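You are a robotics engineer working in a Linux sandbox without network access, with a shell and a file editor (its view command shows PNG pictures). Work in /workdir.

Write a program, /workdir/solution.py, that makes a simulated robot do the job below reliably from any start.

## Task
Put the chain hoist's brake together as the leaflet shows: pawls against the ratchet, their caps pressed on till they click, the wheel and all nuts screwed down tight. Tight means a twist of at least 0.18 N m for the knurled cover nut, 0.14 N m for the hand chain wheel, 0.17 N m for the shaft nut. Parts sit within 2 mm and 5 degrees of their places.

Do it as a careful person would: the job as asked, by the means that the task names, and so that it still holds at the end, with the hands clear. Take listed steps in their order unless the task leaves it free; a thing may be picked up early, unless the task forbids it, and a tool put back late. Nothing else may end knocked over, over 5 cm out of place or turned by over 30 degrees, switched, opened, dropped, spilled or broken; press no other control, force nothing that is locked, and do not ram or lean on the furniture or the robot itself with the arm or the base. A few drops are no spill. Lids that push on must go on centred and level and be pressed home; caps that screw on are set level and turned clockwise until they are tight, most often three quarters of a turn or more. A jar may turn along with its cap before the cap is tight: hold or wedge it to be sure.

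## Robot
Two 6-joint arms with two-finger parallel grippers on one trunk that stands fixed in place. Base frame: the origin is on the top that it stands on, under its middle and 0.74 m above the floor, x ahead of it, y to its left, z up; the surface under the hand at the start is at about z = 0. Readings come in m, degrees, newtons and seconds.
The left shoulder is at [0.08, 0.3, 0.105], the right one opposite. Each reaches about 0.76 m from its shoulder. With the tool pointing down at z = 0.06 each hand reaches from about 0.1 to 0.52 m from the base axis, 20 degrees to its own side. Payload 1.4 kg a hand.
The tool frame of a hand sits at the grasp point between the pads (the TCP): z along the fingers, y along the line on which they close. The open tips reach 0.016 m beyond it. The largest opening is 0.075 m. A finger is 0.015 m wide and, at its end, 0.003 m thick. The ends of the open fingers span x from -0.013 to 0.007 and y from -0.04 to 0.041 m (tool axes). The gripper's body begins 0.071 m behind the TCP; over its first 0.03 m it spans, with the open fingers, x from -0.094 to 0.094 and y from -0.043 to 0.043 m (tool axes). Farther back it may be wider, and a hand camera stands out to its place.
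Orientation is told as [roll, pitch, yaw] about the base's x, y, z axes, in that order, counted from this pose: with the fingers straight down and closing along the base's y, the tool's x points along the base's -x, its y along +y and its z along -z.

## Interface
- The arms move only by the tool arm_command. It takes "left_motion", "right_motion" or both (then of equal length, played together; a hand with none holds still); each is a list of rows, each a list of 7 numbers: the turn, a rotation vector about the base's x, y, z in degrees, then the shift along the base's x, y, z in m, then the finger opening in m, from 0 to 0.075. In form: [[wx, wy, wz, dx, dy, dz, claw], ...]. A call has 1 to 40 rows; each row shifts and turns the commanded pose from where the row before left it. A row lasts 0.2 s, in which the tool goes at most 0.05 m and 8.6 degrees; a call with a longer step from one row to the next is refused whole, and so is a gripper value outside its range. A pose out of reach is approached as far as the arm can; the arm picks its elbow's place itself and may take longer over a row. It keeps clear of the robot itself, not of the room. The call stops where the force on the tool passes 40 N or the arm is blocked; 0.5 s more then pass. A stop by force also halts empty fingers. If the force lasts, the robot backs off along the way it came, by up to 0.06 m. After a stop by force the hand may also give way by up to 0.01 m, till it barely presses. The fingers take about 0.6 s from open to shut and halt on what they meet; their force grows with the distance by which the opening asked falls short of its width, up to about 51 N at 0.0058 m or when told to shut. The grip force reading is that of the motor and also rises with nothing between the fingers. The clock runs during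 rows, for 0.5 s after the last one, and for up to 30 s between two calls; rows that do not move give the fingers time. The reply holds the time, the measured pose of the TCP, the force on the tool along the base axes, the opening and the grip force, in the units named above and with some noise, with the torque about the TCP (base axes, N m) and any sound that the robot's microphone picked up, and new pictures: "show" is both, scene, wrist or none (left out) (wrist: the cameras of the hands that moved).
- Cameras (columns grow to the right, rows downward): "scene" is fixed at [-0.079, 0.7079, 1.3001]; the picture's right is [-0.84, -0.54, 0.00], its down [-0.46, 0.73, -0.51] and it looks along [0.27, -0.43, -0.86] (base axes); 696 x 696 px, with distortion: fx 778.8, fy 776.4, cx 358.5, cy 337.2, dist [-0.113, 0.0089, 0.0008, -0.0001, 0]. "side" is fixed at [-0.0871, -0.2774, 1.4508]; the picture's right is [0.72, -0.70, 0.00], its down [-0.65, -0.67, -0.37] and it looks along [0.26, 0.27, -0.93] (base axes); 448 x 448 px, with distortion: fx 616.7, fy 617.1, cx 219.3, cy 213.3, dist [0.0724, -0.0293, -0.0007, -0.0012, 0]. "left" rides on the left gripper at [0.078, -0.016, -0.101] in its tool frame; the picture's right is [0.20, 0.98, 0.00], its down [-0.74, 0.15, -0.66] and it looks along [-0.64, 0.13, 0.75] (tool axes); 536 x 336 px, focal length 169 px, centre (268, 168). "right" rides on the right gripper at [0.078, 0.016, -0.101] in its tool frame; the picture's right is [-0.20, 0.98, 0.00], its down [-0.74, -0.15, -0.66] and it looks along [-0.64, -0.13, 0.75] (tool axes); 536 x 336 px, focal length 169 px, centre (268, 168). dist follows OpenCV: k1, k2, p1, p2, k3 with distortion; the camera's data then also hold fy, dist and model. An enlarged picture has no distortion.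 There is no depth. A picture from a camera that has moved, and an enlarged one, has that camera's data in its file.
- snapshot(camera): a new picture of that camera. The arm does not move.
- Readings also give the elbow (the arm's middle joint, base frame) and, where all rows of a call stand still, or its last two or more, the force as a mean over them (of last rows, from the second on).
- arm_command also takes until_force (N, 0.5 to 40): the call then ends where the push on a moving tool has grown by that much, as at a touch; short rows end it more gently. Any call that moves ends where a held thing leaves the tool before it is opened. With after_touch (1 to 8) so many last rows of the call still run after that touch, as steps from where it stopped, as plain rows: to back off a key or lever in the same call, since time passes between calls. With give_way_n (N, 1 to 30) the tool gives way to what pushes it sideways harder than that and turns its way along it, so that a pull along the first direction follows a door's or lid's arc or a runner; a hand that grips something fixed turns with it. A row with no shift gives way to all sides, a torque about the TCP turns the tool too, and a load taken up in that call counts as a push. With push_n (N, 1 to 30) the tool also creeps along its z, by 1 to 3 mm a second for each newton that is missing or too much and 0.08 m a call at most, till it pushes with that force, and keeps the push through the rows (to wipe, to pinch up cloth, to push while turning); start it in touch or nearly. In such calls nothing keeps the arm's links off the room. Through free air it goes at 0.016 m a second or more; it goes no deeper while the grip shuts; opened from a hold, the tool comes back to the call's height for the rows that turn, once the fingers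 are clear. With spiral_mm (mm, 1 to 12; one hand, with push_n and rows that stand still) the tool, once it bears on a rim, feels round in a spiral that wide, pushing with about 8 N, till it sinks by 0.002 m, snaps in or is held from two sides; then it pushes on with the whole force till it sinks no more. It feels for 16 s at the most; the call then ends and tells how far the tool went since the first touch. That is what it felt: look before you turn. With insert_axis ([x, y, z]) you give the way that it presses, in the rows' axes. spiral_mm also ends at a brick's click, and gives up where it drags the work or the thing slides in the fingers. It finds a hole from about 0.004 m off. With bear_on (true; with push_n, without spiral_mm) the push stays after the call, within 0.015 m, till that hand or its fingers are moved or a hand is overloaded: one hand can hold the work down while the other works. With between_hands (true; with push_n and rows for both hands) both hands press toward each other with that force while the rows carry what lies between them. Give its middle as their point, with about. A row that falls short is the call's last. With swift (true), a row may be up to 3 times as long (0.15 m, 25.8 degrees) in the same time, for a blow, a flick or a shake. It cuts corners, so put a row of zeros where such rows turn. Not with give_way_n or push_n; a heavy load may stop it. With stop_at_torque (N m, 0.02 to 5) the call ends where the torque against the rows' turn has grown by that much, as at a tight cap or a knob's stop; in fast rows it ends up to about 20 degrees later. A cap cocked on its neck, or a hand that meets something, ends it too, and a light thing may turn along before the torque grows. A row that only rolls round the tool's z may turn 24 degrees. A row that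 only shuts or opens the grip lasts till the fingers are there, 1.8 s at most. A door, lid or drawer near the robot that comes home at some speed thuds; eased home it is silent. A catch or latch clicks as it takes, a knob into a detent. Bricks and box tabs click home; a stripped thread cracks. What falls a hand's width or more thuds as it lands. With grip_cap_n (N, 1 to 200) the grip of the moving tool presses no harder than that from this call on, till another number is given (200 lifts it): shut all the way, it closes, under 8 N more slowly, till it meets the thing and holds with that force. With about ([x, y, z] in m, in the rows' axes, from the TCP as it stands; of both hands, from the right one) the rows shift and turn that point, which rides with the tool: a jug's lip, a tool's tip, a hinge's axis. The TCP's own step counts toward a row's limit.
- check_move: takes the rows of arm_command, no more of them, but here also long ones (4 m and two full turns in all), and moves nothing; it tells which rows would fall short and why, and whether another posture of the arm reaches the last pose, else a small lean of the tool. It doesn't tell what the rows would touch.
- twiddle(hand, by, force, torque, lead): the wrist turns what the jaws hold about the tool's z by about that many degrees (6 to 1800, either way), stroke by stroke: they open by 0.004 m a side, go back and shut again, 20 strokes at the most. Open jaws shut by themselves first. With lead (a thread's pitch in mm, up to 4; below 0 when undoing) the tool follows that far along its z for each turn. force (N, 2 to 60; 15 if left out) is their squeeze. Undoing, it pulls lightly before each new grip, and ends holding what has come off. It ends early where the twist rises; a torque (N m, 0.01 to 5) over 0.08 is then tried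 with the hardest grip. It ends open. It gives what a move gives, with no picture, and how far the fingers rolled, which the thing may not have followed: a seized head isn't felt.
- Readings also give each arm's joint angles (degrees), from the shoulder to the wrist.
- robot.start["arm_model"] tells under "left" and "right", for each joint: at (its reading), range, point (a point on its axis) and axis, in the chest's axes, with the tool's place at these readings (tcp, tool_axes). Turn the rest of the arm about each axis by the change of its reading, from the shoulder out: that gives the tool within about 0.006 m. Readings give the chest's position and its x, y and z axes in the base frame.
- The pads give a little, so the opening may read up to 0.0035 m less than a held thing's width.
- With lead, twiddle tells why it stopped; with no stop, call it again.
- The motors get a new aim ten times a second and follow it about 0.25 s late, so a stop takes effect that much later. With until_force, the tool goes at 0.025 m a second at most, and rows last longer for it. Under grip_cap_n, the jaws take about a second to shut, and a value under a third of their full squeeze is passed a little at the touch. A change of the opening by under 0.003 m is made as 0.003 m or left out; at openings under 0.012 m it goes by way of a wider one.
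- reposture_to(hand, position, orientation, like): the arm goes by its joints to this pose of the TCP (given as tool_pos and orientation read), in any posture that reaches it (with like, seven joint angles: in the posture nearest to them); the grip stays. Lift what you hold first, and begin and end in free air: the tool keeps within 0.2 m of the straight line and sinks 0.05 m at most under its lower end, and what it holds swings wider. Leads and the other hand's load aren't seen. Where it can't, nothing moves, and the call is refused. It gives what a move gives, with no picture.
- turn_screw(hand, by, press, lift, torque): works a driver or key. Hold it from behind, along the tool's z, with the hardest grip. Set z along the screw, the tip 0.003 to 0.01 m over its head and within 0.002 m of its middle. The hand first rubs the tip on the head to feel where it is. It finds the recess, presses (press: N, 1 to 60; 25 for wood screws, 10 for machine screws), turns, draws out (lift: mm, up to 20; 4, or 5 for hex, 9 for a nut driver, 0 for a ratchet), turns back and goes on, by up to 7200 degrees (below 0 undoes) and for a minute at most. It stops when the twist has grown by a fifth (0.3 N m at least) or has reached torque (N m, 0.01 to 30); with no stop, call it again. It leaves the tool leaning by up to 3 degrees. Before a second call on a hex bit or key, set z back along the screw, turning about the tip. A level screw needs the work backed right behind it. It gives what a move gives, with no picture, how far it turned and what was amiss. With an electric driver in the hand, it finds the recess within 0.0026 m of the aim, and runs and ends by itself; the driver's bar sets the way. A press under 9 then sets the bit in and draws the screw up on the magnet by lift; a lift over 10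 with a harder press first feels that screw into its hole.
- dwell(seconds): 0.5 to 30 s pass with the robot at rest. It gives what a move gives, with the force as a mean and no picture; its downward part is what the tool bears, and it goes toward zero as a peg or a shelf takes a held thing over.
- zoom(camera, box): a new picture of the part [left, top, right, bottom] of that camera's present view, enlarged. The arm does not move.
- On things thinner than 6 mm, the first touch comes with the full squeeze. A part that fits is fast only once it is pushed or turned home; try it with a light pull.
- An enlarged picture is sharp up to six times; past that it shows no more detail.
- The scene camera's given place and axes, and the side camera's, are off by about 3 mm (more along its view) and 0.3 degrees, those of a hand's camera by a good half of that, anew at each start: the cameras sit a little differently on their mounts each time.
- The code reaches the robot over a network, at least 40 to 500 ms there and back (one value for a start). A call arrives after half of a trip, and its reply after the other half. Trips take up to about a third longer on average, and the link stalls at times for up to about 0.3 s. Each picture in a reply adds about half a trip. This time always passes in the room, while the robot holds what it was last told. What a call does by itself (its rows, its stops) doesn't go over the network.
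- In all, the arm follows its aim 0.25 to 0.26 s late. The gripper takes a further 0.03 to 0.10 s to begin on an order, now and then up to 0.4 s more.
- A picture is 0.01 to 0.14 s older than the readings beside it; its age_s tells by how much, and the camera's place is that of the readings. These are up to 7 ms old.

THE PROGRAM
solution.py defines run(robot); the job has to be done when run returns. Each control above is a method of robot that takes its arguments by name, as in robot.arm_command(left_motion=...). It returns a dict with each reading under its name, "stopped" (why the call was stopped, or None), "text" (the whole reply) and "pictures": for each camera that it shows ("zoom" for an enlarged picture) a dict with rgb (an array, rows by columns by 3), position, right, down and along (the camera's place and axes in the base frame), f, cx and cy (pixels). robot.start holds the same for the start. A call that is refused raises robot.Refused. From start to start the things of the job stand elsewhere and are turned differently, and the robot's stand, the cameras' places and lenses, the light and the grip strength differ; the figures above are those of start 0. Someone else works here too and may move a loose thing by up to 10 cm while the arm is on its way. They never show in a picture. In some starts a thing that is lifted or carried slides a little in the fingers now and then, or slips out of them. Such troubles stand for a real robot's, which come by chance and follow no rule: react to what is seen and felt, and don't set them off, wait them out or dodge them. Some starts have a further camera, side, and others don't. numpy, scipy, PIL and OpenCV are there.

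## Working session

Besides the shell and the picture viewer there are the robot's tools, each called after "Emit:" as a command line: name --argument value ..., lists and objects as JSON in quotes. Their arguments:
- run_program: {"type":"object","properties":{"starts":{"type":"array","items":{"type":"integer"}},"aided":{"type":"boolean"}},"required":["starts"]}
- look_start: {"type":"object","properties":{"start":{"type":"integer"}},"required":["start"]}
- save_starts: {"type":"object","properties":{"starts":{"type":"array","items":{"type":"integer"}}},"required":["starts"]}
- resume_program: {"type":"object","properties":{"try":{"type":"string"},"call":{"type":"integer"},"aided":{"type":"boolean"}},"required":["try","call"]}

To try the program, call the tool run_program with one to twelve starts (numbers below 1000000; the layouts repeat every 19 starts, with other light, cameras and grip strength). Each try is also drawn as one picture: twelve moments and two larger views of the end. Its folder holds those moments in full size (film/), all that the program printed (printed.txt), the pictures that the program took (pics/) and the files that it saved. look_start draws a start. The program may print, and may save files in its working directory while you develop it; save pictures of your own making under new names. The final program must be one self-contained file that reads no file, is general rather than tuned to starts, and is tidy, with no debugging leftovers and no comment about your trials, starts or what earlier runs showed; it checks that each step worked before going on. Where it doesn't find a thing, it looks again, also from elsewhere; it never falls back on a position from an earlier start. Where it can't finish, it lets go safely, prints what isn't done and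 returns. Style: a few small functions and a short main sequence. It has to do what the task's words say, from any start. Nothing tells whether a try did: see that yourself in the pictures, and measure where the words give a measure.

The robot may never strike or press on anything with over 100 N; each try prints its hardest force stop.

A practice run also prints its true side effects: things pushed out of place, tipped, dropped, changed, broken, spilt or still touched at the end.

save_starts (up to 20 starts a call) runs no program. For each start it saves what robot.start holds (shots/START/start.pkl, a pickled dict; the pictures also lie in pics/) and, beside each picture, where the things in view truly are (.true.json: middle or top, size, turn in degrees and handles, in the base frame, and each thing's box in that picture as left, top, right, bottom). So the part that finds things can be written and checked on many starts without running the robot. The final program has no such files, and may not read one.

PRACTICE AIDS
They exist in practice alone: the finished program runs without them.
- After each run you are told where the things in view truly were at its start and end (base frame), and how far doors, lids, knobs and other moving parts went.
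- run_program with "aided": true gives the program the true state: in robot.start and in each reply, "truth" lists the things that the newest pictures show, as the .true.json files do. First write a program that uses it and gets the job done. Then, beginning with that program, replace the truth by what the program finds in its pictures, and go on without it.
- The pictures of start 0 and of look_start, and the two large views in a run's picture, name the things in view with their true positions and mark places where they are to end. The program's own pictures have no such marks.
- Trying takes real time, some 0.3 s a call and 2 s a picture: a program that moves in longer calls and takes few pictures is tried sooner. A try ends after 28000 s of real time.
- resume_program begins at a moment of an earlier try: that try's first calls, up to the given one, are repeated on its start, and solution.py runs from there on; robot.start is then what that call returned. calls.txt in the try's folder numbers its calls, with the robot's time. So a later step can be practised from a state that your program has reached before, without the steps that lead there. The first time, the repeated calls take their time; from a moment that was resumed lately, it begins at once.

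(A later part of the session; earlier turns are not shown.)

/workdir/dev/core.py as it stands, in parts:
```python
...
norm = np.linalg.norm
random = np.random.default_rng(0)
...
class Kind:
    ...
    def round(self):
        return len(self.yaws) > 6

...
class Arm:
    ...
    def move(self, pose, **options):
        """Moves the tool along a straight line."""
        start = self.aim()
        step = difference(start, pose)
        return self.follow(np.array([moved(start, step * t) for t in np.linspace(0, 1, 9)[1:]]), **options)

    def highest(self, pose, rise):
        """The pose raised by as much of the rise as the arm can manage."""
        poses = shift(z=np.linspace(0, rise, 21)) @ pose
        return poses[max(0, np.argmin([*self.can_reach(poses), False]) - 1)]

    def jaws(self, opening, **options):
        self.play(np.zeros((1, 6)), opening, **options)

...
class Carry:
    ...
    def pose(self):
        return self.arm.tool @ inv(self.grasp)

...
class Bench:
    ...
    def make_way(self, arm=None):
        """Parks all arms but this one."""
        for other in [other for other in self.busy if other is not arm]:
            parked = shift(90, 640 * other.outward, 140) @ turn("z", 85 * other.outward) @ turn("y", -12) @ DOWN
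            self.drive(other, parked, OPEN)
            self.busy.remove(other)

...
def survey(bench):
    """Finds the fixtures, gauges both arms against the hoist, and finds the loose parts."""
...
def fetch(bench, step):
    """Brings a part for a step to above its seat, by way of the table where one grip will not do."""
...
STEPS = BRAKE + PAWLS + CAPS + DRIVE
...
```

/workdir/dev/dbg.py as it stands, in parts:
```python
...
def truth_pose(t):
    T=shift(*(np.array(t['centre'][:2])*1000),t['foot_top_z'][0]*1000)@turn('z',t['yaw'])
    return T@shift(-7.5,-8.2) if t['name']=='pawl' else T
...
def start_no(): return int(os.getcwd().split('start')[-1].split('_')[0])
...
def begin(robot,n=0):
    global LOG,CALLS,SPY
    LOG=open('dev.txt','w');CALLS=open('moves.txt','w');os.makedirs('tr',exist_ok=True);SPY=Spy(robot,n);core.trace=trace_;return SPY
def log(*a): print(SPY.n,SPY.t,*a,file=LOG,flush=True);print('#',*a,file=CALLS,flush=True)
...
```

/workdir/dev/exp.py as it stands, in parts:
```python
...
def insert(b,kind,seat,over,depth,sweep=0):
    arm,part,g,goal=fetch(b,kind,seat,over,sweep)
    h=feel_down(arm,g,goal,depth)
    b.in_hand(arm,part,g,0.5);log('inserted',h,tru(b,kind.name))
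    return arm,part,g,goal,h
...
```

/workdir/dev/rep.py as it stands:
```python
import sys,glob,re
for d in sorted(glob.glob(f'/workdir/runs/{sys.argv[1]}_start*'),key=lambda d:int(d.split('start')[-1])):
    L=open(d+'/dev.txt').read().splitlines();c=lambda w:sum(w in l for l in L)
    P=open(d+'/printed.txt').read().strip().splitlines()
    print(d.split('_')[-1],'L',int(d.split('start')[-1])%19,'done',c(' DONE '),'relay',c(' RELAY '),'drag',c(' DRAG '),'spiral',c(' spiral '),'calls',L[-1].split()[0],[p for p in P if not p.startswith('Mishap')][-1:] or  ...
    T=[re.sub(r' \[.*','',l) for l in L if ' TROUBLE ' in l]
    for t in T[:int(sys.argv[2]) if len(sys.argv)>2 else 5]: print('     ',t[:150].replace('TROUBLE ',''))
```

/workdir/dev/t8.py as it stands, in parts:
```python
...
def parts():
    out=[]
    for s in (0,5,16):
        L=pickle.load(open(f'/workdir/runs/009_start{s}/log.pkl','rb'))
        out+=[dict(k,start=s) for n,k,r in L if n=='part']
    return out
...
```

```bash
cd /workdir; sed -i "s/'drag',c(' DRAG ')/'pull',c(' PULL ')/" dev/rep.py; python3 dev/rep.py 037 3; grep -B12 -A14 -m1 "TROUBLE" runs/037_start4/dev.txt | cut -c1-190; n=$(grep -m1 TROUBLE runs/037_start4/dev.txt | cut -d' ' -f1); awk -v n=$n '$1>=n-8 && $1<=n+12' runs/037_start4/moves.txt | cut -c1-260; ls runs/037_start4/tr | grep TROUBLE | head -4
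```

```text
start1 L 1 done 17 relay 1 pull 1 spiral 4 calls 1306 
      348 391.7 the pawl lies askew in the hand pawl
      856 1081.0 the left arm was stopped on its way: stopped in row 5 (left hand): the held thing left the tool; the commanded pose is now the meas
start2 L 2 done 17 relay 1 pull 1 spiral 4 calls 1020 
start4 L 4 done 3 relay 0 pull 0 spiral 1 calls 353 ['Stopped: the ratchet ring could not be fitted. Not done: ratchet ring, friction disc, pawl, pawl, pawl cap, pawl cap, hand chain wheel, check washer, shaft nut, wheel guard, knurled cover nut, knurled cover nut.']
      199 247.3 the ratchet ring lies askew in the hand ratchet ring
      203 250.0 the right arm was stopped on its way: stopped in row 1 (right hand): the held thing left the tool; the commanded pose is now the mea
      343 357.1 there is no way to grip the ratchet ring ratchet ring
start5 L 5 done 17 relay 1 pull 0 spiral 2 calls 1025 
start9 L 9 done 17 relay 2 pull 0 spiral 1 calls 1010 
      701 1041.6 the wheel guard is not where it was wheel guard
      729 1084.1 the wheel guard came out of the hand wheel guard
start11 L 11 done 17 relay 1 pull 0 spiral 3 calls 1149 
      516 545.5 the pawl cap is not where it was pawl cap
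176 227.1 creep [ 0.18 -0.19 -0.81] [2.0, -0.4, 7.9]
180 230.8 gauge right 0.58 [ 0.14 -0.12  0.04  0.12 -0.09 -0.03] [ 357.13 -151.13  119.97]
180 230.8 exact right 0.61 [-0.02  0.02 -0.   -0.01 -0.01 -0.08] [ 357.12 -151.15  119.89]
181 230.8 sight right 0.64 [ 0.14 -0.02 -0.13 -0.07 -0.24  0.27] [ 356.8  -150.89   94.27]
181 230.8 SEAT 0.64 [ 0.14 -0.02 -0.21 -0.07 -0.24  0.27]
182 230.8 DONE bronze bush [([0.36, -0.15, 0.097], -104.0, 0, [0.094, 0.1])]
183 230.8 FETCH ratchet ring right 1.7 tilt 25 sweep 0
185 234.6 sight right 0.65 [ 0.02  0.13 15.17  0.31  1.81 -0.22] [322.54  58.66  20.78]
191 240.4 sight right 0.65 [ 0.14  0.26  0.16 -0.62  0.58  0.8 ] [322.77  59.35  21.8 ]
195 246.1 grip right w 56.7 None
197 247.3 held right 0.26 [ 1.39  0.61 -5.77 -1.22  1.73  1.72] [323.49  61.13  49.64]
198 247.3 held right 0.22 [-31.56   2.4    1.03  -1.6   -2.21   0.14] [319.77  59.81  48.07]
199 247.3 TROUBLE the ratchet ring lies askew in the hand ratchet ring [([0.321, 0.058, 0.024], -63.0, 0, [0.021, 0.027])]
203 250.0 TROUBLE the right arm was stopped on its way: stopped in row 1 (right hand): the held thing left the tool; the commanded pose is now the measured one ratchet ring [([0.321, 0.058, 
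210 259.2 found  0.09 [  -0.     -0.   -163.19    1.18   -2.18    0.  ] [  46.73 -232.2     0.  ] ratchet ring scene 0.09
211 259.2 found  0.09 [ 0.    0.   61.79  3.2  -6.26  0.  ] [ 48.75 223.09   0.  ] ratchet ring scene 0.09
212 259.2 found  0.09 [ 0.    0.   -7.26 -1.81  1.62  0.  ] [319.36 403.7    0.  ] ratchet ring scene 0.09
213 259.2 found  0.09 [  0.     0.   -75.41   0.81   2.09   0.  ] [  64.74 -235.29    0.  ] ratchet ring scene 0.09
214 259.2 found  0.07 [  -0.     -0.   -151.7     0.45    6.39    0.  ] [  46.   -245.68    0.  ] ratchet ring scene 0.07
216 259.2 found  0.59 [ 0.    0.   10.32  8.78 -7.02  0.  ] [ 364.44 -149.52    0.  ] hoist side 0.59
217 259.2 found  0.09 [  0.     0.   -44.32   6.62   0.96   0.  ] [ 66.87 233.98   0.  ] ratchet ring side 0.09
218 259.2 found  0.14 [  -0.     -0.   -139.03    5.79  -13.28    0.  ] [  66.04 -243.3     0.  ] ratchet ring side 0.14
219 259.2 found  0.14 [  -0.     -0.   -155.53    3.94   -6.99    0.  ] [ 82.57 233.39   0.  ] ratchet ring side 0.14
220 259.2 found  0.12 [  -0.     -0.   -173.39   14.78   -1.14    0.  ] [ 82.38 213.51   0.  ] ratchet ring side 0.14
221 259.2 found  0.17 [ 0.    0.   -0.78 -0.03 -1.13  0.  ] [  78.59 -223.8     0.  ] ratchet ring side 0.17
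224 271.7 found  0.14 [  0.     0.   107.45 -12.15  -3.91   0.  ] [  44.42 -233.94    0.  ] ratchet ring left 0.14
225 271.7 found  0.23 [  0.     0.   140.35   3.34  -1.65   0.  ] [ -31.96 -110.4     0.  ] ratchet ring left 0.23
192 241.9 r 2 [0.7, -0.2, 0.4, 2.3, -0.1, 12.5] 70.5 {} -> [321.9, 64.2, 65.1] F [1.3, 0.7, -0.7] M [-0.01, -0.05, -0.01] w 70.9 0.1 
193 243.3 r 4 [-0.7, 0.1, -0.4, -2.3, 1.2, -11.9] 70.5 {} -> [318.8, 66.1, 55.5] F [0.3, -0.5, 1.6] M [-0.03, 0.02, 0.04] w 70.9 0.0 
194 244.5 r 3 [0.1, -0.0, -0.0, -0.0, -0.4, -9.3] 70.5 {} -> [318.8, 65.0, 46.0] F [-1.0, -0.8, 1.2] M [-0.03, 0.05, -0.02] w 70.9 0.0 
195 246.1 r 1 [0.0, 0.0, 0.0, 0.0, 0.0, 0.0] 0.0 {} -> [318.8, 64.6, 45.9] F [0.9, 1.2, 2.4] M [-0.07, -0.01, 0.0] w 56.7 52.2 
196 247.3 r 3 [0.0, -0.0, -0.0, 0.3, -0.5, 30.1] 0.0 {} -> [320.3, 62.9, 73.5] F [0.2, 0.2, -2.0] M [0.0, -0.02, -0.01] w 57.8 0.0 
202 250.0 r 10 [-2.7, 2.9, -69.2, -113.1, -160.4, -31.8] 0.0 {} -> [316.5, 59.0, 77.1] F [0.5, 1.2, 1.1] M [-0.03, -0.03, -0.01] w 0.0 41.1 stopped in row 1 (right hand): the held thing left the tool; the commanded pose is now the measured one
206 251.7 r 1 [0.0, 0.0, 0.0, 0.0, 0.0, 0.0] 64.5 {} -> [316.4, 59.0, 77.0] F [0.8, 0.8, 0.3] M [-0.02, 0.0, -0.03] w 64.6 0.1 
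207 252.9 r 3 [-0.1, -0.0, 0.1, -0.7, -0.4, 40.2] 64.5 {} -> [317.1, 58.3, 115.8] F [0.1, 0.5, -2.0] M [0.04, -0.05, -0.02] w 64.6 0.0 
208 259.2 r 27 [13.8, 25.2, -146.7, -216.6, -704.3, 30.0] 75.0 {} -> [98.1, -645.7, 147.0] F [0.2, -1.1, 1.7] M [0.01, -0.03, 0.03] w 74.5 0.1 
0199_TROUBLE_w.jpg
0201_TROUBLE_s.jpg
0203_TROUBLE_w.jpg
0205_TROUBLE_s.jpg
```

```bash
cd /workdir; for sn in "1 348" "1 856" "9 729"; do set -- $sn; echo "== $sn"; awk -v n=$2 '$1>=n-8 && $1<=n+3' runs/037_start$1/moves.txt | cut -c1-200 | tail -7;  awk -v n=$2 '$1>=n-4 && $1<=n+60' runs/037_start$1/dev.txt | grep -v "exact\|gauge" | cut -c1-200 | head -12; done
```

```text
== 1 348
340 377.9 l 2 [-0.0, -0.0, 0.0, -0.0, -0.0, -3.1] 0.0 {} -> [407.0, 159.1, 117.6] F [4.4, -1.2, 1.3] M [0.03, 0.05, -0.05] w 15.9 49.9 
341 378.8 l 2 [-0.0, -0.0, 0.0, -0.0, -0.0, -2.6] 0.0 {} -> [407.4, 159.0, 115.3] F [2.7, -0.4, 0.6] M [-0.04, 0.09, -0.04] w 15.9 50.1 
342 379.8 l 2 [-0.0, -0.0, 0.0, -0.0, -0.0, -2.2] 0.0 {} -> [407.0, 159.5, 112.9] F [2.8, -0.7, 0.1] M [0.0, 0.03, -0.05] w 15.9 49.8 
343 380.8 l 2 [-0.0, -0.0, 0.0, -0.0, -0.0, -2.4] 0.0 {} -> [406.8, 159.5, 112.4] F [2.5, -1.0, 5.7] M [0.03, -0.01, -0.06] w 15.9 50.4 
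344 390.9 l 3 [0.0, 0.0, 0.0, 0.0, 0.0, 0.0] 0.0 {'push_n': 8, 'insert_axis': [0, 0, -1], 'spiral_mm': 3.5} -> [407.5, 161.0, 102.0] F [-4.6, 0.5, -2.0] M [-0.04, -0.07, 0.03] w 15.4 49.8 the left too
345 391.7 l 1 [2.5, 3.4, -0.3, -0.3, -0.6, 1.5] 0.0 {} -> [407.1, 160.0, 104.1] F [-4.9, 1.4, -0.4] M [-0.1, -0.07, -0.03] w 15.4 49.8 
351 393.0 l 1 [0.0, -0.0, 0.1, 0.0, -0.0, 0.9] 0.0 {} -> [407.4, 160.5, 104.3] F [-4.1, 1.5, -2.7] M [-0.04, -0.08, 0.01] w 15.4 50.2 
344 390.9 spiral [-3.57  2.05 -0.39 -0.53 -0.85 -0.03] left w 15.4 stopped in row 3 (left hand): it sank and bears again, or is held from
346 391.7 held left 0.0 [-0.  0.  0.  0.  0.  0.] [404.91 155.64  93.39]
347 391.7 held left 0.0 [-0.  0.  0.  0.  0.  0.] [404.91 155.64  93.39]
348 391.7 TROUBLE the pawl lies askew in the hand pawl [([0.399, 0.157, 0.099], 92.0, 5, [0.093, 0.105]), ([0.21, -0.046, 0.004], -68.0, 0, [0.0, 0.008])]
356 396.0 sight left 0.73 [-3.67  3.95  5.61 -0.16 -0.1   0.79] [404.83 155.11  93.79]
356 396.0 SEAT 0.73 [-3.65  3.97  5.25 -0.16 -0.1   0.79]
357 396.0 REGRIP pawl left 4.3 tilt 20
369 407.7 grip left w 16.3 None
370 407.7 held left 0.76 [-0.04  0.96  1.69  0.24  0.61  0.16] [403.77 155.16  93.95]
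371 408.9 creep [-0.16  0.96  0.51] [0.0, 0.7, 2.2]
373 409.7 held left 0.77 [ 0.24  0.01 -0.06  0.04  0.1   0.06] [404.63 155.09  94.08]
375 411.6 swung [ 0.14 -0.25  5.43 -0.19  0.43  1.03]
== 1 856
849 1073.9 l 2 [-0.5, -0.0, -0.4, 0.3, -1.2, 12.3] 39.0 {} -> [287.2, -183.2, 37.5] F [3.6, -8.7, -0.4] M [0.0, -0.03, 0.02] w 38.6 0.1 
850 1075.3 l 4 [0.5, -0.0, 0.5, -3.1, -1.0, -12.4] 39.0 {} -> [283.4, -182.9, 29.3] F [1.2, -1.1, 1.1] M [0.04, 0.0, -0.06] w 38.6 0.1 
851 1076.6 l 4 [0.0, 0.0, -0.2, 0.1, -0.6, -14.2] 39.0 {} -> [282.7, -183.4, 14.3] F [1.7, -2.3, 1.6] M [0.09, 0.04, 0.0] w 38.6 0.1 
852 1077.6 l 1 [0.0, 0.0, 0.0, 0.0, 0.0, 0.0] 0.0 {} -> [282.8, -183.5, 13.8] F [-2.2, 4.9, 0.2] M [0.0, -0.02, -0.05] w 25.3 49.8 
853 1078.8 l 3 [0.0, 0.0, 0.0, 0.2, 0.6, 30.0] 0.0 {} -> [283.3, -182.9, 38.0] F [1.4, -3.3, -2.1] M [-0.03, -0.04, 0.03] w 25.3 50.5 
855 1081.0 l 15 [0.4, -2.0, 90.7, 74.5, 408.9, 151.6] 0.0 {} -> [354.2, -73.3, 116.1] F [1.9, -1.2, -0.7] M [-0.08, -0.04, -0.05] w 0.0 38.7 stopped in row 5 (left hand): the held thing left the tool;
859 1082.3 l 1 [0.0, 0.0, 0.0, 0.0, 0.0, 0.0] 33.0 {} -> [354.3, -73.4, 115.6] F [0.4, 0.4, -0.4] M [0.01, -0.01, -0.03] w 32.9 0.1 
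852 1077.6 grip left w 25.3 None
854 1078.8 held left 0.86 [-0.05  0.37 -0.    0.2  -0.44 -0.05] [ 275.54 -199.51   21.99]
856 1081.0 TROUBLE the left arm was stopped on its way: stopped in row 5 (left hand): the held thing left the tool; the commanded pose is now the measured one knurled cover nut [([0.294, -0.127, 0.007
863 1089.7 found  0.82 [  0.     0.    26.54  -0.1  -14.56   0.  ] [ 291.9  -107.56    0.  ] knurled cover nut scene 0.82
864 1089.7 FETCH knurled cover nut left 5.8 tilt 30 sweep 90
866 1097.6 sight left 0.84 [  0.05   0.02   0.48  -2.02 -12.72   0.59] [ 295.78 -119.84    0.59]
870 1101.4 sight left 0.84 [ 0.05 -0.02  0.02 -1.27  0.71  0.33] [ 294.61 -120.2     0.33]
880 1114.1 grip left w 25.3 None
882 1115.2 held left 0.86 [ 0.09  0.86 -0.   -0.15  0.54 -0.28] [ 293.25 -120.     24.51]
885 1120.3 held left 0.87 [ 0.1   0.27 -0.   -0.12  0.32  0.13] [356.   224.21 181.78]
897 1129.1 aligned [-0.04 -0.25 -0.1  -0.01 -0.23 10.34] left w 25.3 None
898 1130.7 creep [0.13 0.2  9.48] [1.2, -1.6, 9.0]
== 9 729
722 1074.0 r 2 [0.9, -1.2, 0.9, 2.0, -6.2, 17.5] 66.0 {} -> [571.8, -215.7, 54.4] F [-3.4, 0.5, -3.3] M [0.03, -0.07, -0.02] w 65.9 0.1 
723 1075.7 r 5 [-0.8, 1.4, -1.0, -2.4, 6.3, -18.1] 66.0 {} -> [568.8, -209.5, 41.2] F [-1.4, -1.1, 1.3] M [0.03, 0.05, 0.03] w 65.9 0.1 
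724 1077.4 r 5 [-0.2, -0.1, -0.0, 0.3, -0.1, -17.4] 66.0 {} -> [569.5, -209.4, 23.5] F [-0.1, -0.4, 1.6] M [-0.03, 0.04, 0.05] w 65.9 0.0 
725 1079.2 r 1 [0.0, 0.0, 0.0, 0.0, 0.0, 0.0] 0.0 {} -> [569.8, -209.7, 23.1] F [2.3, -0.7, 1.2] M [-0.05, 0.05, 0.01] w 53.8 49.6 
726 1080.5 r 3 [0.0, -0.0, 0.0, -0.1, -0.2, 30.2] 0.0 {} -> [565.9, -210.8, 45.3] F [0.3, -0.3, -4.3] M [0.02, -0.03, 0.02] w 53.8 50.4 
728 1084.1 r 10 [-2.1, 0.7, -60.8, -146.4, 155.9, -5.9] 0.0 {} -> [424.5, -54.4, 48.1] F [1.3, 1.7, 1.1] M [-0.03, 0.07, 0.06] w 44.5 0.1 
732 1086.8 r 1 [0.0, 0.0, 0.0, 0.0, 0.0, 0.0] 60.0 {} -> [424.0, -54.9, 47.6] F [-1.3, 0.5, 1.1] M [0.0, 0.01, -0.01] w 59.6 0.0 
725 1079.2 grip right w 53.8 None
727 1080.5 held right 0.73 [ 0.41 -0.48  0.17 -0.78  0.17  0.85] [ 551.76 -216.51   21.38]
729 1084.1 TROUBLE the wheel guard came out of the hand wheel guard [([0.428, -0.071, 0.009], -20.0, 0, [0.0, 0.017])]
736 1093.7 found  0.38 [0.   0.   4.36 2.43 9.98 0.  ] [423.72 -68.13   0.  ] wheel guard scene 0.51
737 1093.7 found  0.12 [ 0.    0.   -0.32 -1.21  8.2   0.  ] [ 168.79 -461.8     0.  ] wheel guard scene 0.18
738 1093.7 found  0.39 [ 0.    0.   -7.64 45.69  7.85  0.  ] [423.68 -68.18   0.  ] wheel guard scene 0.52
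739 1093.7 found  0.38 [  0.     0.    -7.63 -26.89  12.85   0.  ] [423.63 -68.16   0.  ] wheel guard scene 0.51
740 1093.7 found  0.1 [  0.     0.    -0.1  -26.36   6.07   0.  ] [  93.64 -463.93    0.  ] wheel guard scene 0.16
742 1093.7 found  0.82 [ 0.    0.    4.3  -1.35 -1.81  0.  ] [421.97 -68.9    0.  ] wheel guard side 0.82
743 1093.7 FETCH wheel guard left 3.0 tilt 30 sweep 0
745 1107.7 sight left 0.84 [-0.08 -0.    0.45 -1.75 -2.65 -0.26] [424.51 -66.99  -0.26]
749 1112.2 sight left 0.83 [-0.14  0.11 -0.36  0.57  2.96  0.22] [422.89 -69.59   0.22]
```

```bash
cd /workdir; cat src/c_vision.py; sed -n 1,94p src/b_models.py
```

```text
# ---------------------------------------------------------------- fitting models to pictures

class View:
    """A picture, the pose of its camera, and the solids that may stand in its way."""

    def __init__(self, picture, pose=None, screens=()):
        self.lens = np.array([[picture["f"], 0, picture["cx"]],
                              [0, picture.get("fy", picture["f"]), picture["cy"]], [0, 0, 1]])
        self.rgb = picture["rgb"]
        if "dist" in picture:
            self.rgb = cv2.undistort(self.rgb, self.lens, np.array(picture["dist"]))
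        self.pose = camera_pose(picture) if pose is None else pose
        self.screens = list(screens)
        self.image = cv2.GaussianBlur(self.rgb.astype(np.float32), (0, 0), 0.7)
        self.size = np.array(self.rgb.shape[1::-1])
        self.fields = {}

    def pixels(self, points):
        seen = apply(inv(self.pose), points)
        return seen[..., :2] / seen[..., 2:].clip(1) * self.lens.diagonal()[:2] + self.lens[:2, 2] - 0.5

    def shows(self, pixels):
        return ((pixels > 2) & (pixels < self.size - 3)).all(-1)

    def scale(self, pose):
        """Pixels per mm at a pose."""
        return self.lens[0, 0] / max((inv(self.pose) @ pose)[2, 3], 30)

    def edge_field(self, blur):
        """Edge strength times the doubled direction of the gradient."""
        blur = round(max(blur, 0.5), 1)
        if blur not in self.fields:
            image = np.log(self.image + 25)
            gx, gy = (cv2.Sobel(image, cv2.CV_32F, i, 1 - i, scale=1 / 8) for i in (1, 0))
            xx, yy, xy = (gx * gx).sum(2), (gy * gy).sum(2), (gx * gy).sum(2)
            doubled = np.dstack([xx - yy, 2 * xy]) / (xx + yy + 0.05 ** 2)[..., None]
            self.fields[blur] = cv2.GaussianBlur(doubled, (0, 0), blur)
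        return self.fields[blur]


def camera_pose(picture):
    pose = shift(*1000 * np.array(picture["position"]))
    axes = np.column_stack([picture["right"], picture["down"], picture["along"]])
    pose[:3, :3] = Rotation.from_matrix(axes).as_matrix()
    return pose


def sample(image, pixels):
    return cv2.remap(image, pixels.astype(np.float32), None, cv2.INTER_LINEAR)


def hidden(points, eye, planes):
    """Which points a convex solid, given by its planes, hides from the eye."""
    near, far = points @ planes[:, :3].T + planes[:, 3], planes[:, :3] @ eye + planes[:, 3]
    crossing = near / np.where(near == far, 1e-9, near - far)
    enter = np.where(near > 0, np.where(far > 0, np.inf, crossing), 0).max(1)
    leave = np.where((near <= 0) & (far > 0), crossing, 1).min(1)
    return enter < leave


def unscreened(points, view):
    seen = np.ones(len(points), bool)
    for planes in view.screens:
        seen &= ~hidden(points, view.pose[:3, 3], planes)
    return seen


def outline(model, pose, view):
    """Points on the edges of a model that the view can see, and their directions, in the model's frame."""
    eye = apply(inv(pose), view.pose[:3, 3])
    edges = [solid.edges(eye) for solid in model]
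    points, along = (np.vstack(column) for column in zip(*edges))
    owner = np.repeat(np.arange(len(model)), [len(e[0]) for e in edges])
    seen = unscreened(apply(pose, points), view)
    for i, solid in enumerate(model):
        if solid.opaque:
            seen &= (owner == i) | ~hidden(points, eye, solid.planes + [0, 0, 0, 0.3])
    return points[seen], along[seen]


def projected(view, poses, points, along):
    """Pixels of edge points, the edges' directions there, and pixels per mm along them."""
    pixels = view.pixels(apply(poses, points))
    direction = (view.pixels(apply(poses, points + 0.1 * along)) - pixels) * 10
    length = norm(direction, axis=-1, keepdims=True) + 1e-9
    return pixels, direction / length, length[..., 0]


def edges_across(view, pixels, direction, reach):
    """Offsets and weights of the strongest picture edges on a line across each model edge."""
    step = max(0.5, reach / 24)
    offsets = np.arange(-int(reach / step) - 2, int(reach / step) + 3) * step
    line = pixels[:, None] + (direction[:, ::-1] * [1, -1])[:, None] * offsets[:, None]
    profile = sum(sample(view.image, line + k * direction[:, None]) for k in (-1.5, 0, 1.5)) / 3
    slope = np.gradient(profile, offsets, axis=1)
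    steep, contrast = norm(slope, axis=2), norm(slope / (profile + 25), axis=2)[:, 1:-1]
    left, middle, right = steep[:, :-2], steep[:, 1:-1], steep[:, 2:]
    at = offsets[1:-1] + step * np.clip(0.5 * (left - right) / np.minimum(left - 2 * middle + right, -1e-9), -.5, .5)
    weight = ((middle >= left) & (middle > right)) * contrast ** 2 / (contrast ** 2 + 0.04 ** 2)
    weight *= np.sqrt(contrast / contrast.max(1, keepdims=True).clip(1e-6))
    best = np.argsort(-weight, 1)[:, :4]
    return np.take_along_axis(at, best, 1), np.take_along_axis(weight, best, 1)


def edge_equations(model, pose, view, tolerance):
    points, along = outline(model, pose, view)
    pixels, direction, length = projected(view, pose, points, along)
    inside = view.shows(pixels)
    if inside.sum() < 5:
        return None
    points, pixels, direction = points[inside], pixels[inside], direction[inside]
    to_camera = inv(view.pose) @ pose
    seen = apply(to_camera, points)
    zoom = view.lens[0, 0] / seen[:, 2]
    spread = max(0.6, tolerance * np.median(zoom))
    at, weight = edges_across(view, pixels, direction, 3 * spread + 1)
    normal = direction[:, ::-1] * [1, -1]
    pull = np.c_[normal, -(normal * seen[:, :2]).sum(1) / seen[:, 2]] * zoom[:, None] @ to_camera[:3, :3] / spread
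    return np.c_[np.radians(np.cross(points, pull)), pull], at / spread, weight, np.minimum(1, length[inside] / zoom)


@dataclass
class Fit:
    pose: np.ndarray
    score: float = 0.0
    certainty: np.ndarray = None


def fit(model, views, guess, spread, tolerances=(1.5, 1, 0.6, 0.4, 0.25), start=None):
    """Pulls a model's edges onto the pictures' edges. The spread is that of the guess, in the model's frame."""
    found = Fit(guess if start is None else start)
    prior = np.diag(1 / np.square(spread))
    for tolerance in tolerances:
        equations = [e for e in (edge_equations(model, found.pose, v, tolerance) for v in views) if e]
        if not equations:
            return Fit(found.pose)
        slopes, at, weight, length = (np.concatenate(column) for column in zip(*equations))
        back, step = prior @ untwist(inv(guess) @ found.pose), np.zeros(6)
        for _ in range(10):
            match = weight * np.exp(-0.5 * (at - (slopes @ step)[:, None]) ** 2)
            total = match.sum(1)
            trust = length * total / (total + 0.3) / 4
            certainty = slopes.T @ (slopes * trust[:, None])
            step = np.linalg.solve(prior + certainty, slopes.T @ (trust * (match * at).sum(1) / (total + 1e-9)) - back)
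        found = Fit(found.pose @ twist(step), match.max(1) @ length / (length.sum() + 3), certainty)
    return found


def likeness(model, view, poses, blur):
    """A quick score of how well the model's outline lies on edges, for many similar poses."""
    points, along = outline(model, poses[0], view)
    if len(points) < 5:
        return np.zeros(len(poses))
    every = max(1, len(points) // 150)
    pixels, direction, _ = projected(view, poses, points[::every], along[::every])
    edge, (dx, dy) = sample(view.edge_field(blur), pixels), np.moveaxis(direction, -1, 0)
    return -(edge[..., 0] * (dx * dx - dy * dy) + edge[..., 1] * 2 * dx * dy).mean(1)


def search(model, view, guess, spread, pivot=None, count=1500):
    """The few most promising poses around a guess. They are spread about the pivot, or the guess itself."""
    pivot = guess if pivot is None else pivot
    steps = random.normal(size=(count, 6)) * spread
    steps[0] = 0
    blur = np.clip(0.25 * max(spread[3:]) * view.scale(guess), 1.5, 12)
    for narrowing in (0.3, 0.12, 0.05):
        poses = pivot @ twist(steps) @ inv(pivot) @ guess
        best = np.argsort(-likeness(model, view, poses, blur))[:30]
        steps = np.repeat(steps[best], count // 30, 0)
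        steps += random.normal(size=steps.shape) * spread * narrowing
        blur = max(1.2, 0.55 * blur)
    return poses[best[:12:3]]


def best_fit(model, views, guess, spread, pivot=None, count=1500):
    """Searches in the last view, and fits to all."""
    spread = np.asarray(spread, float)
    loose = spread if pivot is None else [5, 5, 5, 30, 30, 30]
    starts = [guess, *search(model, views[-1], guess, spread, pivot, count)]
    return max((fit(model, views, guess, loose, start=start) for start in starts), key=lambda f: f.score)


# ---------------------------------------------------------------- models

def circle(radius, x=0, y=0, corners=40, phase=0):
    angle = np.radians(phase + np.arange(corners) * 360 / corners)
    return np.c_[x + radius * np.cos(angle), y + radius * np.sin(angle)]


def rectangle(half_x, half_y, x=0, y=0):
    return np.array([(half_x, -half_y), (half_x, half_y), (-half_x, half_y), (-half_x, -half_y)]) + [x, y]


def hull(*outlines):
    points = np.vstack(outlines)
    return points[ConvexHull(points).vertices]


class Prism:
    """An upright solid with an anticlockwise outline. A clockwise outline is the rim of a hole."""

    def __init__(self, corners, bottom, top, rims=("bottom", "top"), tint=None):
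        self.corners, self.bottom, self.top, self.rims, self.tint = np.array(corners, float), bottom, top, rims, tint
        sides = np.roll(self.corners, -1, 0) - self.corners
        lengths = norm(sides, axis=1)
        self.along = sides / lengths[:, None]
        self.normals = self.along[:, ::-1] * [1, -1]
        self.opaque = (self.corners * self.normals).sum(1) @ lengths > 0
        self.sharp = (self.along * np.roll(self.along, 1, 0)).sum(1) < 0.7
        counts = np.maximum(1, np.round(lengths / 2)).astype(int)
        self.side = np.repeat(np.arange(len(counts)), counts)
        fractions = np.concatenate([(np.arange(n) + 0.5) / n for n in counts])
        self.rim = self.corners[self.side] + sides[self.side] * fractions[:, None]
        self.levels = np.linspace(bottom, top, 2 * max(1, int((top - bottom) / 1.5)) + 1)[1::2]
        walls = ConvexHull(self.corners[::1 if self.sharp.any() or len(counts) < 20 else 2]).equations
        self.planes = np.vstack([np.insert(walls, 2, 0, 1), [0, 0, 1, -top], [0, 0, -1, bottom]])
        self.middle = self.corners.mean(0)
        radii = norm(self.corners - self.middle, axis=1)
        self.radius, self.round = radii.max(), len(radii) >= 12 and np.ptp(radii) < 4
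        spots = self.rim[::len(self.rim) // 12 + 1]
        self.face = np.insert(self.middle + 0.75 * (spots - self.middle), 2, top, 1)

    def edges(self, eye):
        """Points and directions of the edges that face the eye."""
        front = ((eye[:2] - self.corners) * self.normals).sum(1) > 0
        points, along = [np.zeros((0, 3))], [np.zeros((0, 3))]
        for rim, level, open_to_eye in (("top", self.top, eye[2] > self.top),
                                        ("bottom", self.bottom, eye[2] < self.bottom)):
            if rim in self.rims:
                seen = front[self.side] | open_to_eye
                points.append(np.insert(self.rim[seen], 2, level, 1))
                along.append(np.insert(self.along[self.side][seen], 2, 0, 1))
        if self.opaque and self.top - self.bottom > 1:
            for corner in self.corners[(front != np.roll(front, 1)) | (self.sharp & front)]:
                points.append(np.c_[np.tile(corner, (len(self.levels), 1)), self.levels])
                along.append(np.tile([0.0, 0, 1], (len(self.levels), 1)))
        return np.vstack(points), np.vstack(along)

    def distance(self, points):
        """How far points are from this solid and all that is under it."""
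        if self.round:
            beside = norm(points[:, :2] - self.middle, axis=1) - self.radius
        else:
            beside = (points @ self.planes[:-2, :3].T + self.planes[:-2, 3]).max(1)
        above = points[:, 2] - self.top
        return np.hypot(beside.clip(0), above.clip(0)) + np.maximum(beside, above).clip(None, 0)

    def placed(self, pose):
        """This solid after a shift and a turn about the vertical."""
        corners = apply(pose, np.insert(self.corners, 2, 0, 1))[:, :2]
        return Prism(corners, self.bottom + pose[2, 3], self.top + pose[2, 3], self.rims, self.tint)


class Wire:
    """A line of edges that is always in view."""
    opaque = False

    def __init__(self, corners, counts, tint=None):
        corners, self.tint = np.array(corners, float), tint
        sides = np.diff(corners, axis=0)
        self.points = np.vstack([np.linspace(a, b, 2 * n + 1)[1::2] for a, b, n in zip(corners, corners[1:], counts)])
        self.along = np.repeat(sides / norm(sides, axis=1)[:, None], counts, 0)
        self.face = 0.9 * self.points[::5] + 0.1 * self.points.mean(0)

    def edges(self, eye):
        return self.points, self.along


def finger_outlines(width):
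    corners = [(6.3, 18.5, -40), (5.7, 7.57, -12.3), (5.7, 2.8, 14.55), (5.7, -0.1, 14.55), (-6.2, -0.1, 14.25),
               (-31.1, 0.4, -15)]
    return [Wire([(x, s * (width / 2 + y), z) for x, y, z in corners], [14, 20, 8, 8, 20]) for s in (1, -1)]


def rod(radius, bottom, top, x=0, y=0, **options):
    return Prism(circle(radius, x, y), bottom, top, **options)
```

```bash
cd /workdir; cat > dev/slips.py <<'E'
import glob,re,sys
n=0;runs=0
for d in sorted(glob.glob('/workdir/runs/0[23]*_start*')):
    try: L=open(d+'/moves.txt').read().splitlines()
    except: continue
    t0=None;part='';g=0;prev=None
    for l in L:
        if l.startswith(('# FETCH','# RELAY','# REGRIP')): part=' '.join(l.split()[1:4])
        m=re.match(r'(\d+) ([\d.]+) ([lr]) (\d+) (\[.*?\]) ([\d.]+) (\{.*\}) -> (\[.*?\]) .* w ([-\d.]+) ([-\d.]+)(.*)',l)
        if not m: continue
        c,t,side,rows,mv,op,_,pos,w,f,rest=m.groups();t=float(t);pos=eval(pos)
        if float(op)>0: t0=None;continue
        if t0 is None:
            if float(w)>8 and float(f)>20: t0=t;p0=pos;g+=1;prev=t
            continue
        if float(w)<5 or float(f)<10 or 'left the tool' in rest:
            print(d[-11:],c,part,f'dt {prev-t0:.1f}..{t-t0:.1f} rows {rows} rise {pos[2]-p0[2]:.0f} way {((pos[0]-p0[0])**2+(pos[1]-p0[1])**2)**.5:.0f} w {w} f {f}',rest[:24]);t0=None
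        prev=t
    runs+=sum(l.startswith('# grip') for l in L)
print(runs)
E
python3 dev/slips.py | cut -c1-150
```

```text
/023_start0 525  dt 13.0..14.4 rows 12 rise 8 way 13 w 0.0 f 34.4  stopped in row 3 (left 
/023_start0 732  dt 6.3..10.7 rows 14 rise 2 way 3 w 0.0 f 39.1  stopped in row 13 (left
/028_start4 333 FETCH pawl right dt 0.0..1.5 rows 3 rise 28 way 0 w 0.0 f 40.2  stopped in row 3 (right
/031_start0 392 FETCH pawl left dt 0.0..1.4 rows 3 rise 29 way 1 w 0.0 f 36.0  stopped in row 3 (left 
031_start10 203 FETCH ratchet ring dt 1.2..3.5 rows 10 rise 152 way 65 w 45.2 f 0.1  stopped in row 5 (left 
/031_start5 602 FETCH hand chain dt 47.4..49.2 rows 7 rise 137 way 225 w 0.0 f 36.7  stopped in row 6 (left 
036_start18 293 FETCH pawl left dt 1.3..4.0 rows 25 rise 105 way 84 w 0.0 f 42.3  stopped in row 6 (left 
/037_start1 855 FETCH knurled cover dt 1.2..3.4 rows 15 rise 102 way 131 w 0.0 f 38.7  stopped in row 5 (left 
/037_start4 196 FETCH ratchet ring dt 0.0..1.2 rows 3 rise 28 way 2 w 57.8 f 0.0  
/037_start9 728 RELAY wheel guard dt 1.3..4.9 rows 10 rise 25 way 213 w 44.5 f 0.1  
357
```

```bash
cd /workdir; cat > dev/inject.py <<'E'
"""dev only: makes parts slip at a random way after the grip"""
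import numpy as np, dbg
class Slippery:
    def __init__(s,robot,chance,seed=0,only=None,ways=(15,260)):
        s.r=robot;s.start=robot.start;s.Refused=robot.Refused;s.chance=chance;s.rg=np.random.default_rng(seed);s.left=None;s.w=0;s.ways=ways;s.armed=False
    def __getattr__(s,n): return getattr(s.r,n)
    def arm(s):
        s.left=s.rg.uniform(*s.ways) if s.rg.random()<s.chance else None
    def arm_command(s,**k):
        side='left' if 'left_motion' in k else 'right';key=side+'_motion';m=np.array(k[key],float)
        if m[-1,6]>0: s.left=None
        if s.left is not None and len(k)==1:
            d=np.cumsum(np.linalg.norm(m[:,3:6],axis=1))*1000
            if d[-1]>s.left:
                i=int(np.argmax(d>s.left));m=m[:i+2];m[i:,6]=min(.075,s.w+0.005);s.left=None
                s.r.arm_command(**{key:m.tolist()});r=dict(s.r.arm_command(**{key:[[0]*7]}));r['stopped']='the held thing left the tool (injected)'
                dbg.log('INJECTED',r[side+'_tool_pos']);return r
            s.left-=d[-1]
        r=s.r.arm_command(**k);s.w=r[side+'_width'];return r
def install(robot,chance,seed=0,**k):
    import core
    spy=dbg.begin(robot);sl=Slippery(spy,chance,seed,**k);t=core.trace
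    def trace(what,*a):
        if what.startswith(('FETCH','RELAY')): sl.armed=True
        if what=='grip' and sl.armed: sl.armed=False;sl.arm()
        t(what,*a)
    core.trace=trace
    return sl
E
cat > solution.py <<'E'
import sys; sys.path.insert(0,'/workdir/dev')
import dbg, core, inject
from core import *
def run(robot):
    r=inject.install(robot,1,dbg.start_no());b=Bench(r);survey(b)
    for st in STEPS:
        try:
            c=fetch(b,st);c.arm.jaws(60);dbg.log('NOSLIP')
        except Trouble as t:
            c=b.carry
            if c is None: continue
        r.dwell(seconds=1.5);c.arm.jaws(60);p=c.part;pos=c.pose[:3,3]
        try: c.arm.move(c.arm.highest(c.arm.tool,40));b.make_way()
        except Trouble: pass
        T=[]
        for cam in ('scene','side'):
            if cam in r.start['pictures']: T+=[t for t in r.snapshot(camera=cam)['truth'] if t['name']==st.kind.name]
        O=[q.pose[:2,3] for q in b.parts if q.kind is p.kind and q is not p]+getattr(p.kind,'lost',[])
        T=[t for t in T if all(norm(dbg.truth_pose(t)[:2,3]-o)>12 for o in O)]
        if T:
            t=T[0];p.kind.lost=[dbg.truth_pose(t)[:2,3]]
            print(st.kind.name,'from',pos.round(),'off',round(norm(np.array(t['centre'][:2])*1e3-pos[:2])),'tilt',t['tilt'],t['foot_top_z'])
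        else: print(st.kind.name,'from',pos.round(),'unseen')
        b.parts.remove(p);b.carry=None
E
```

```text
(no output)
```

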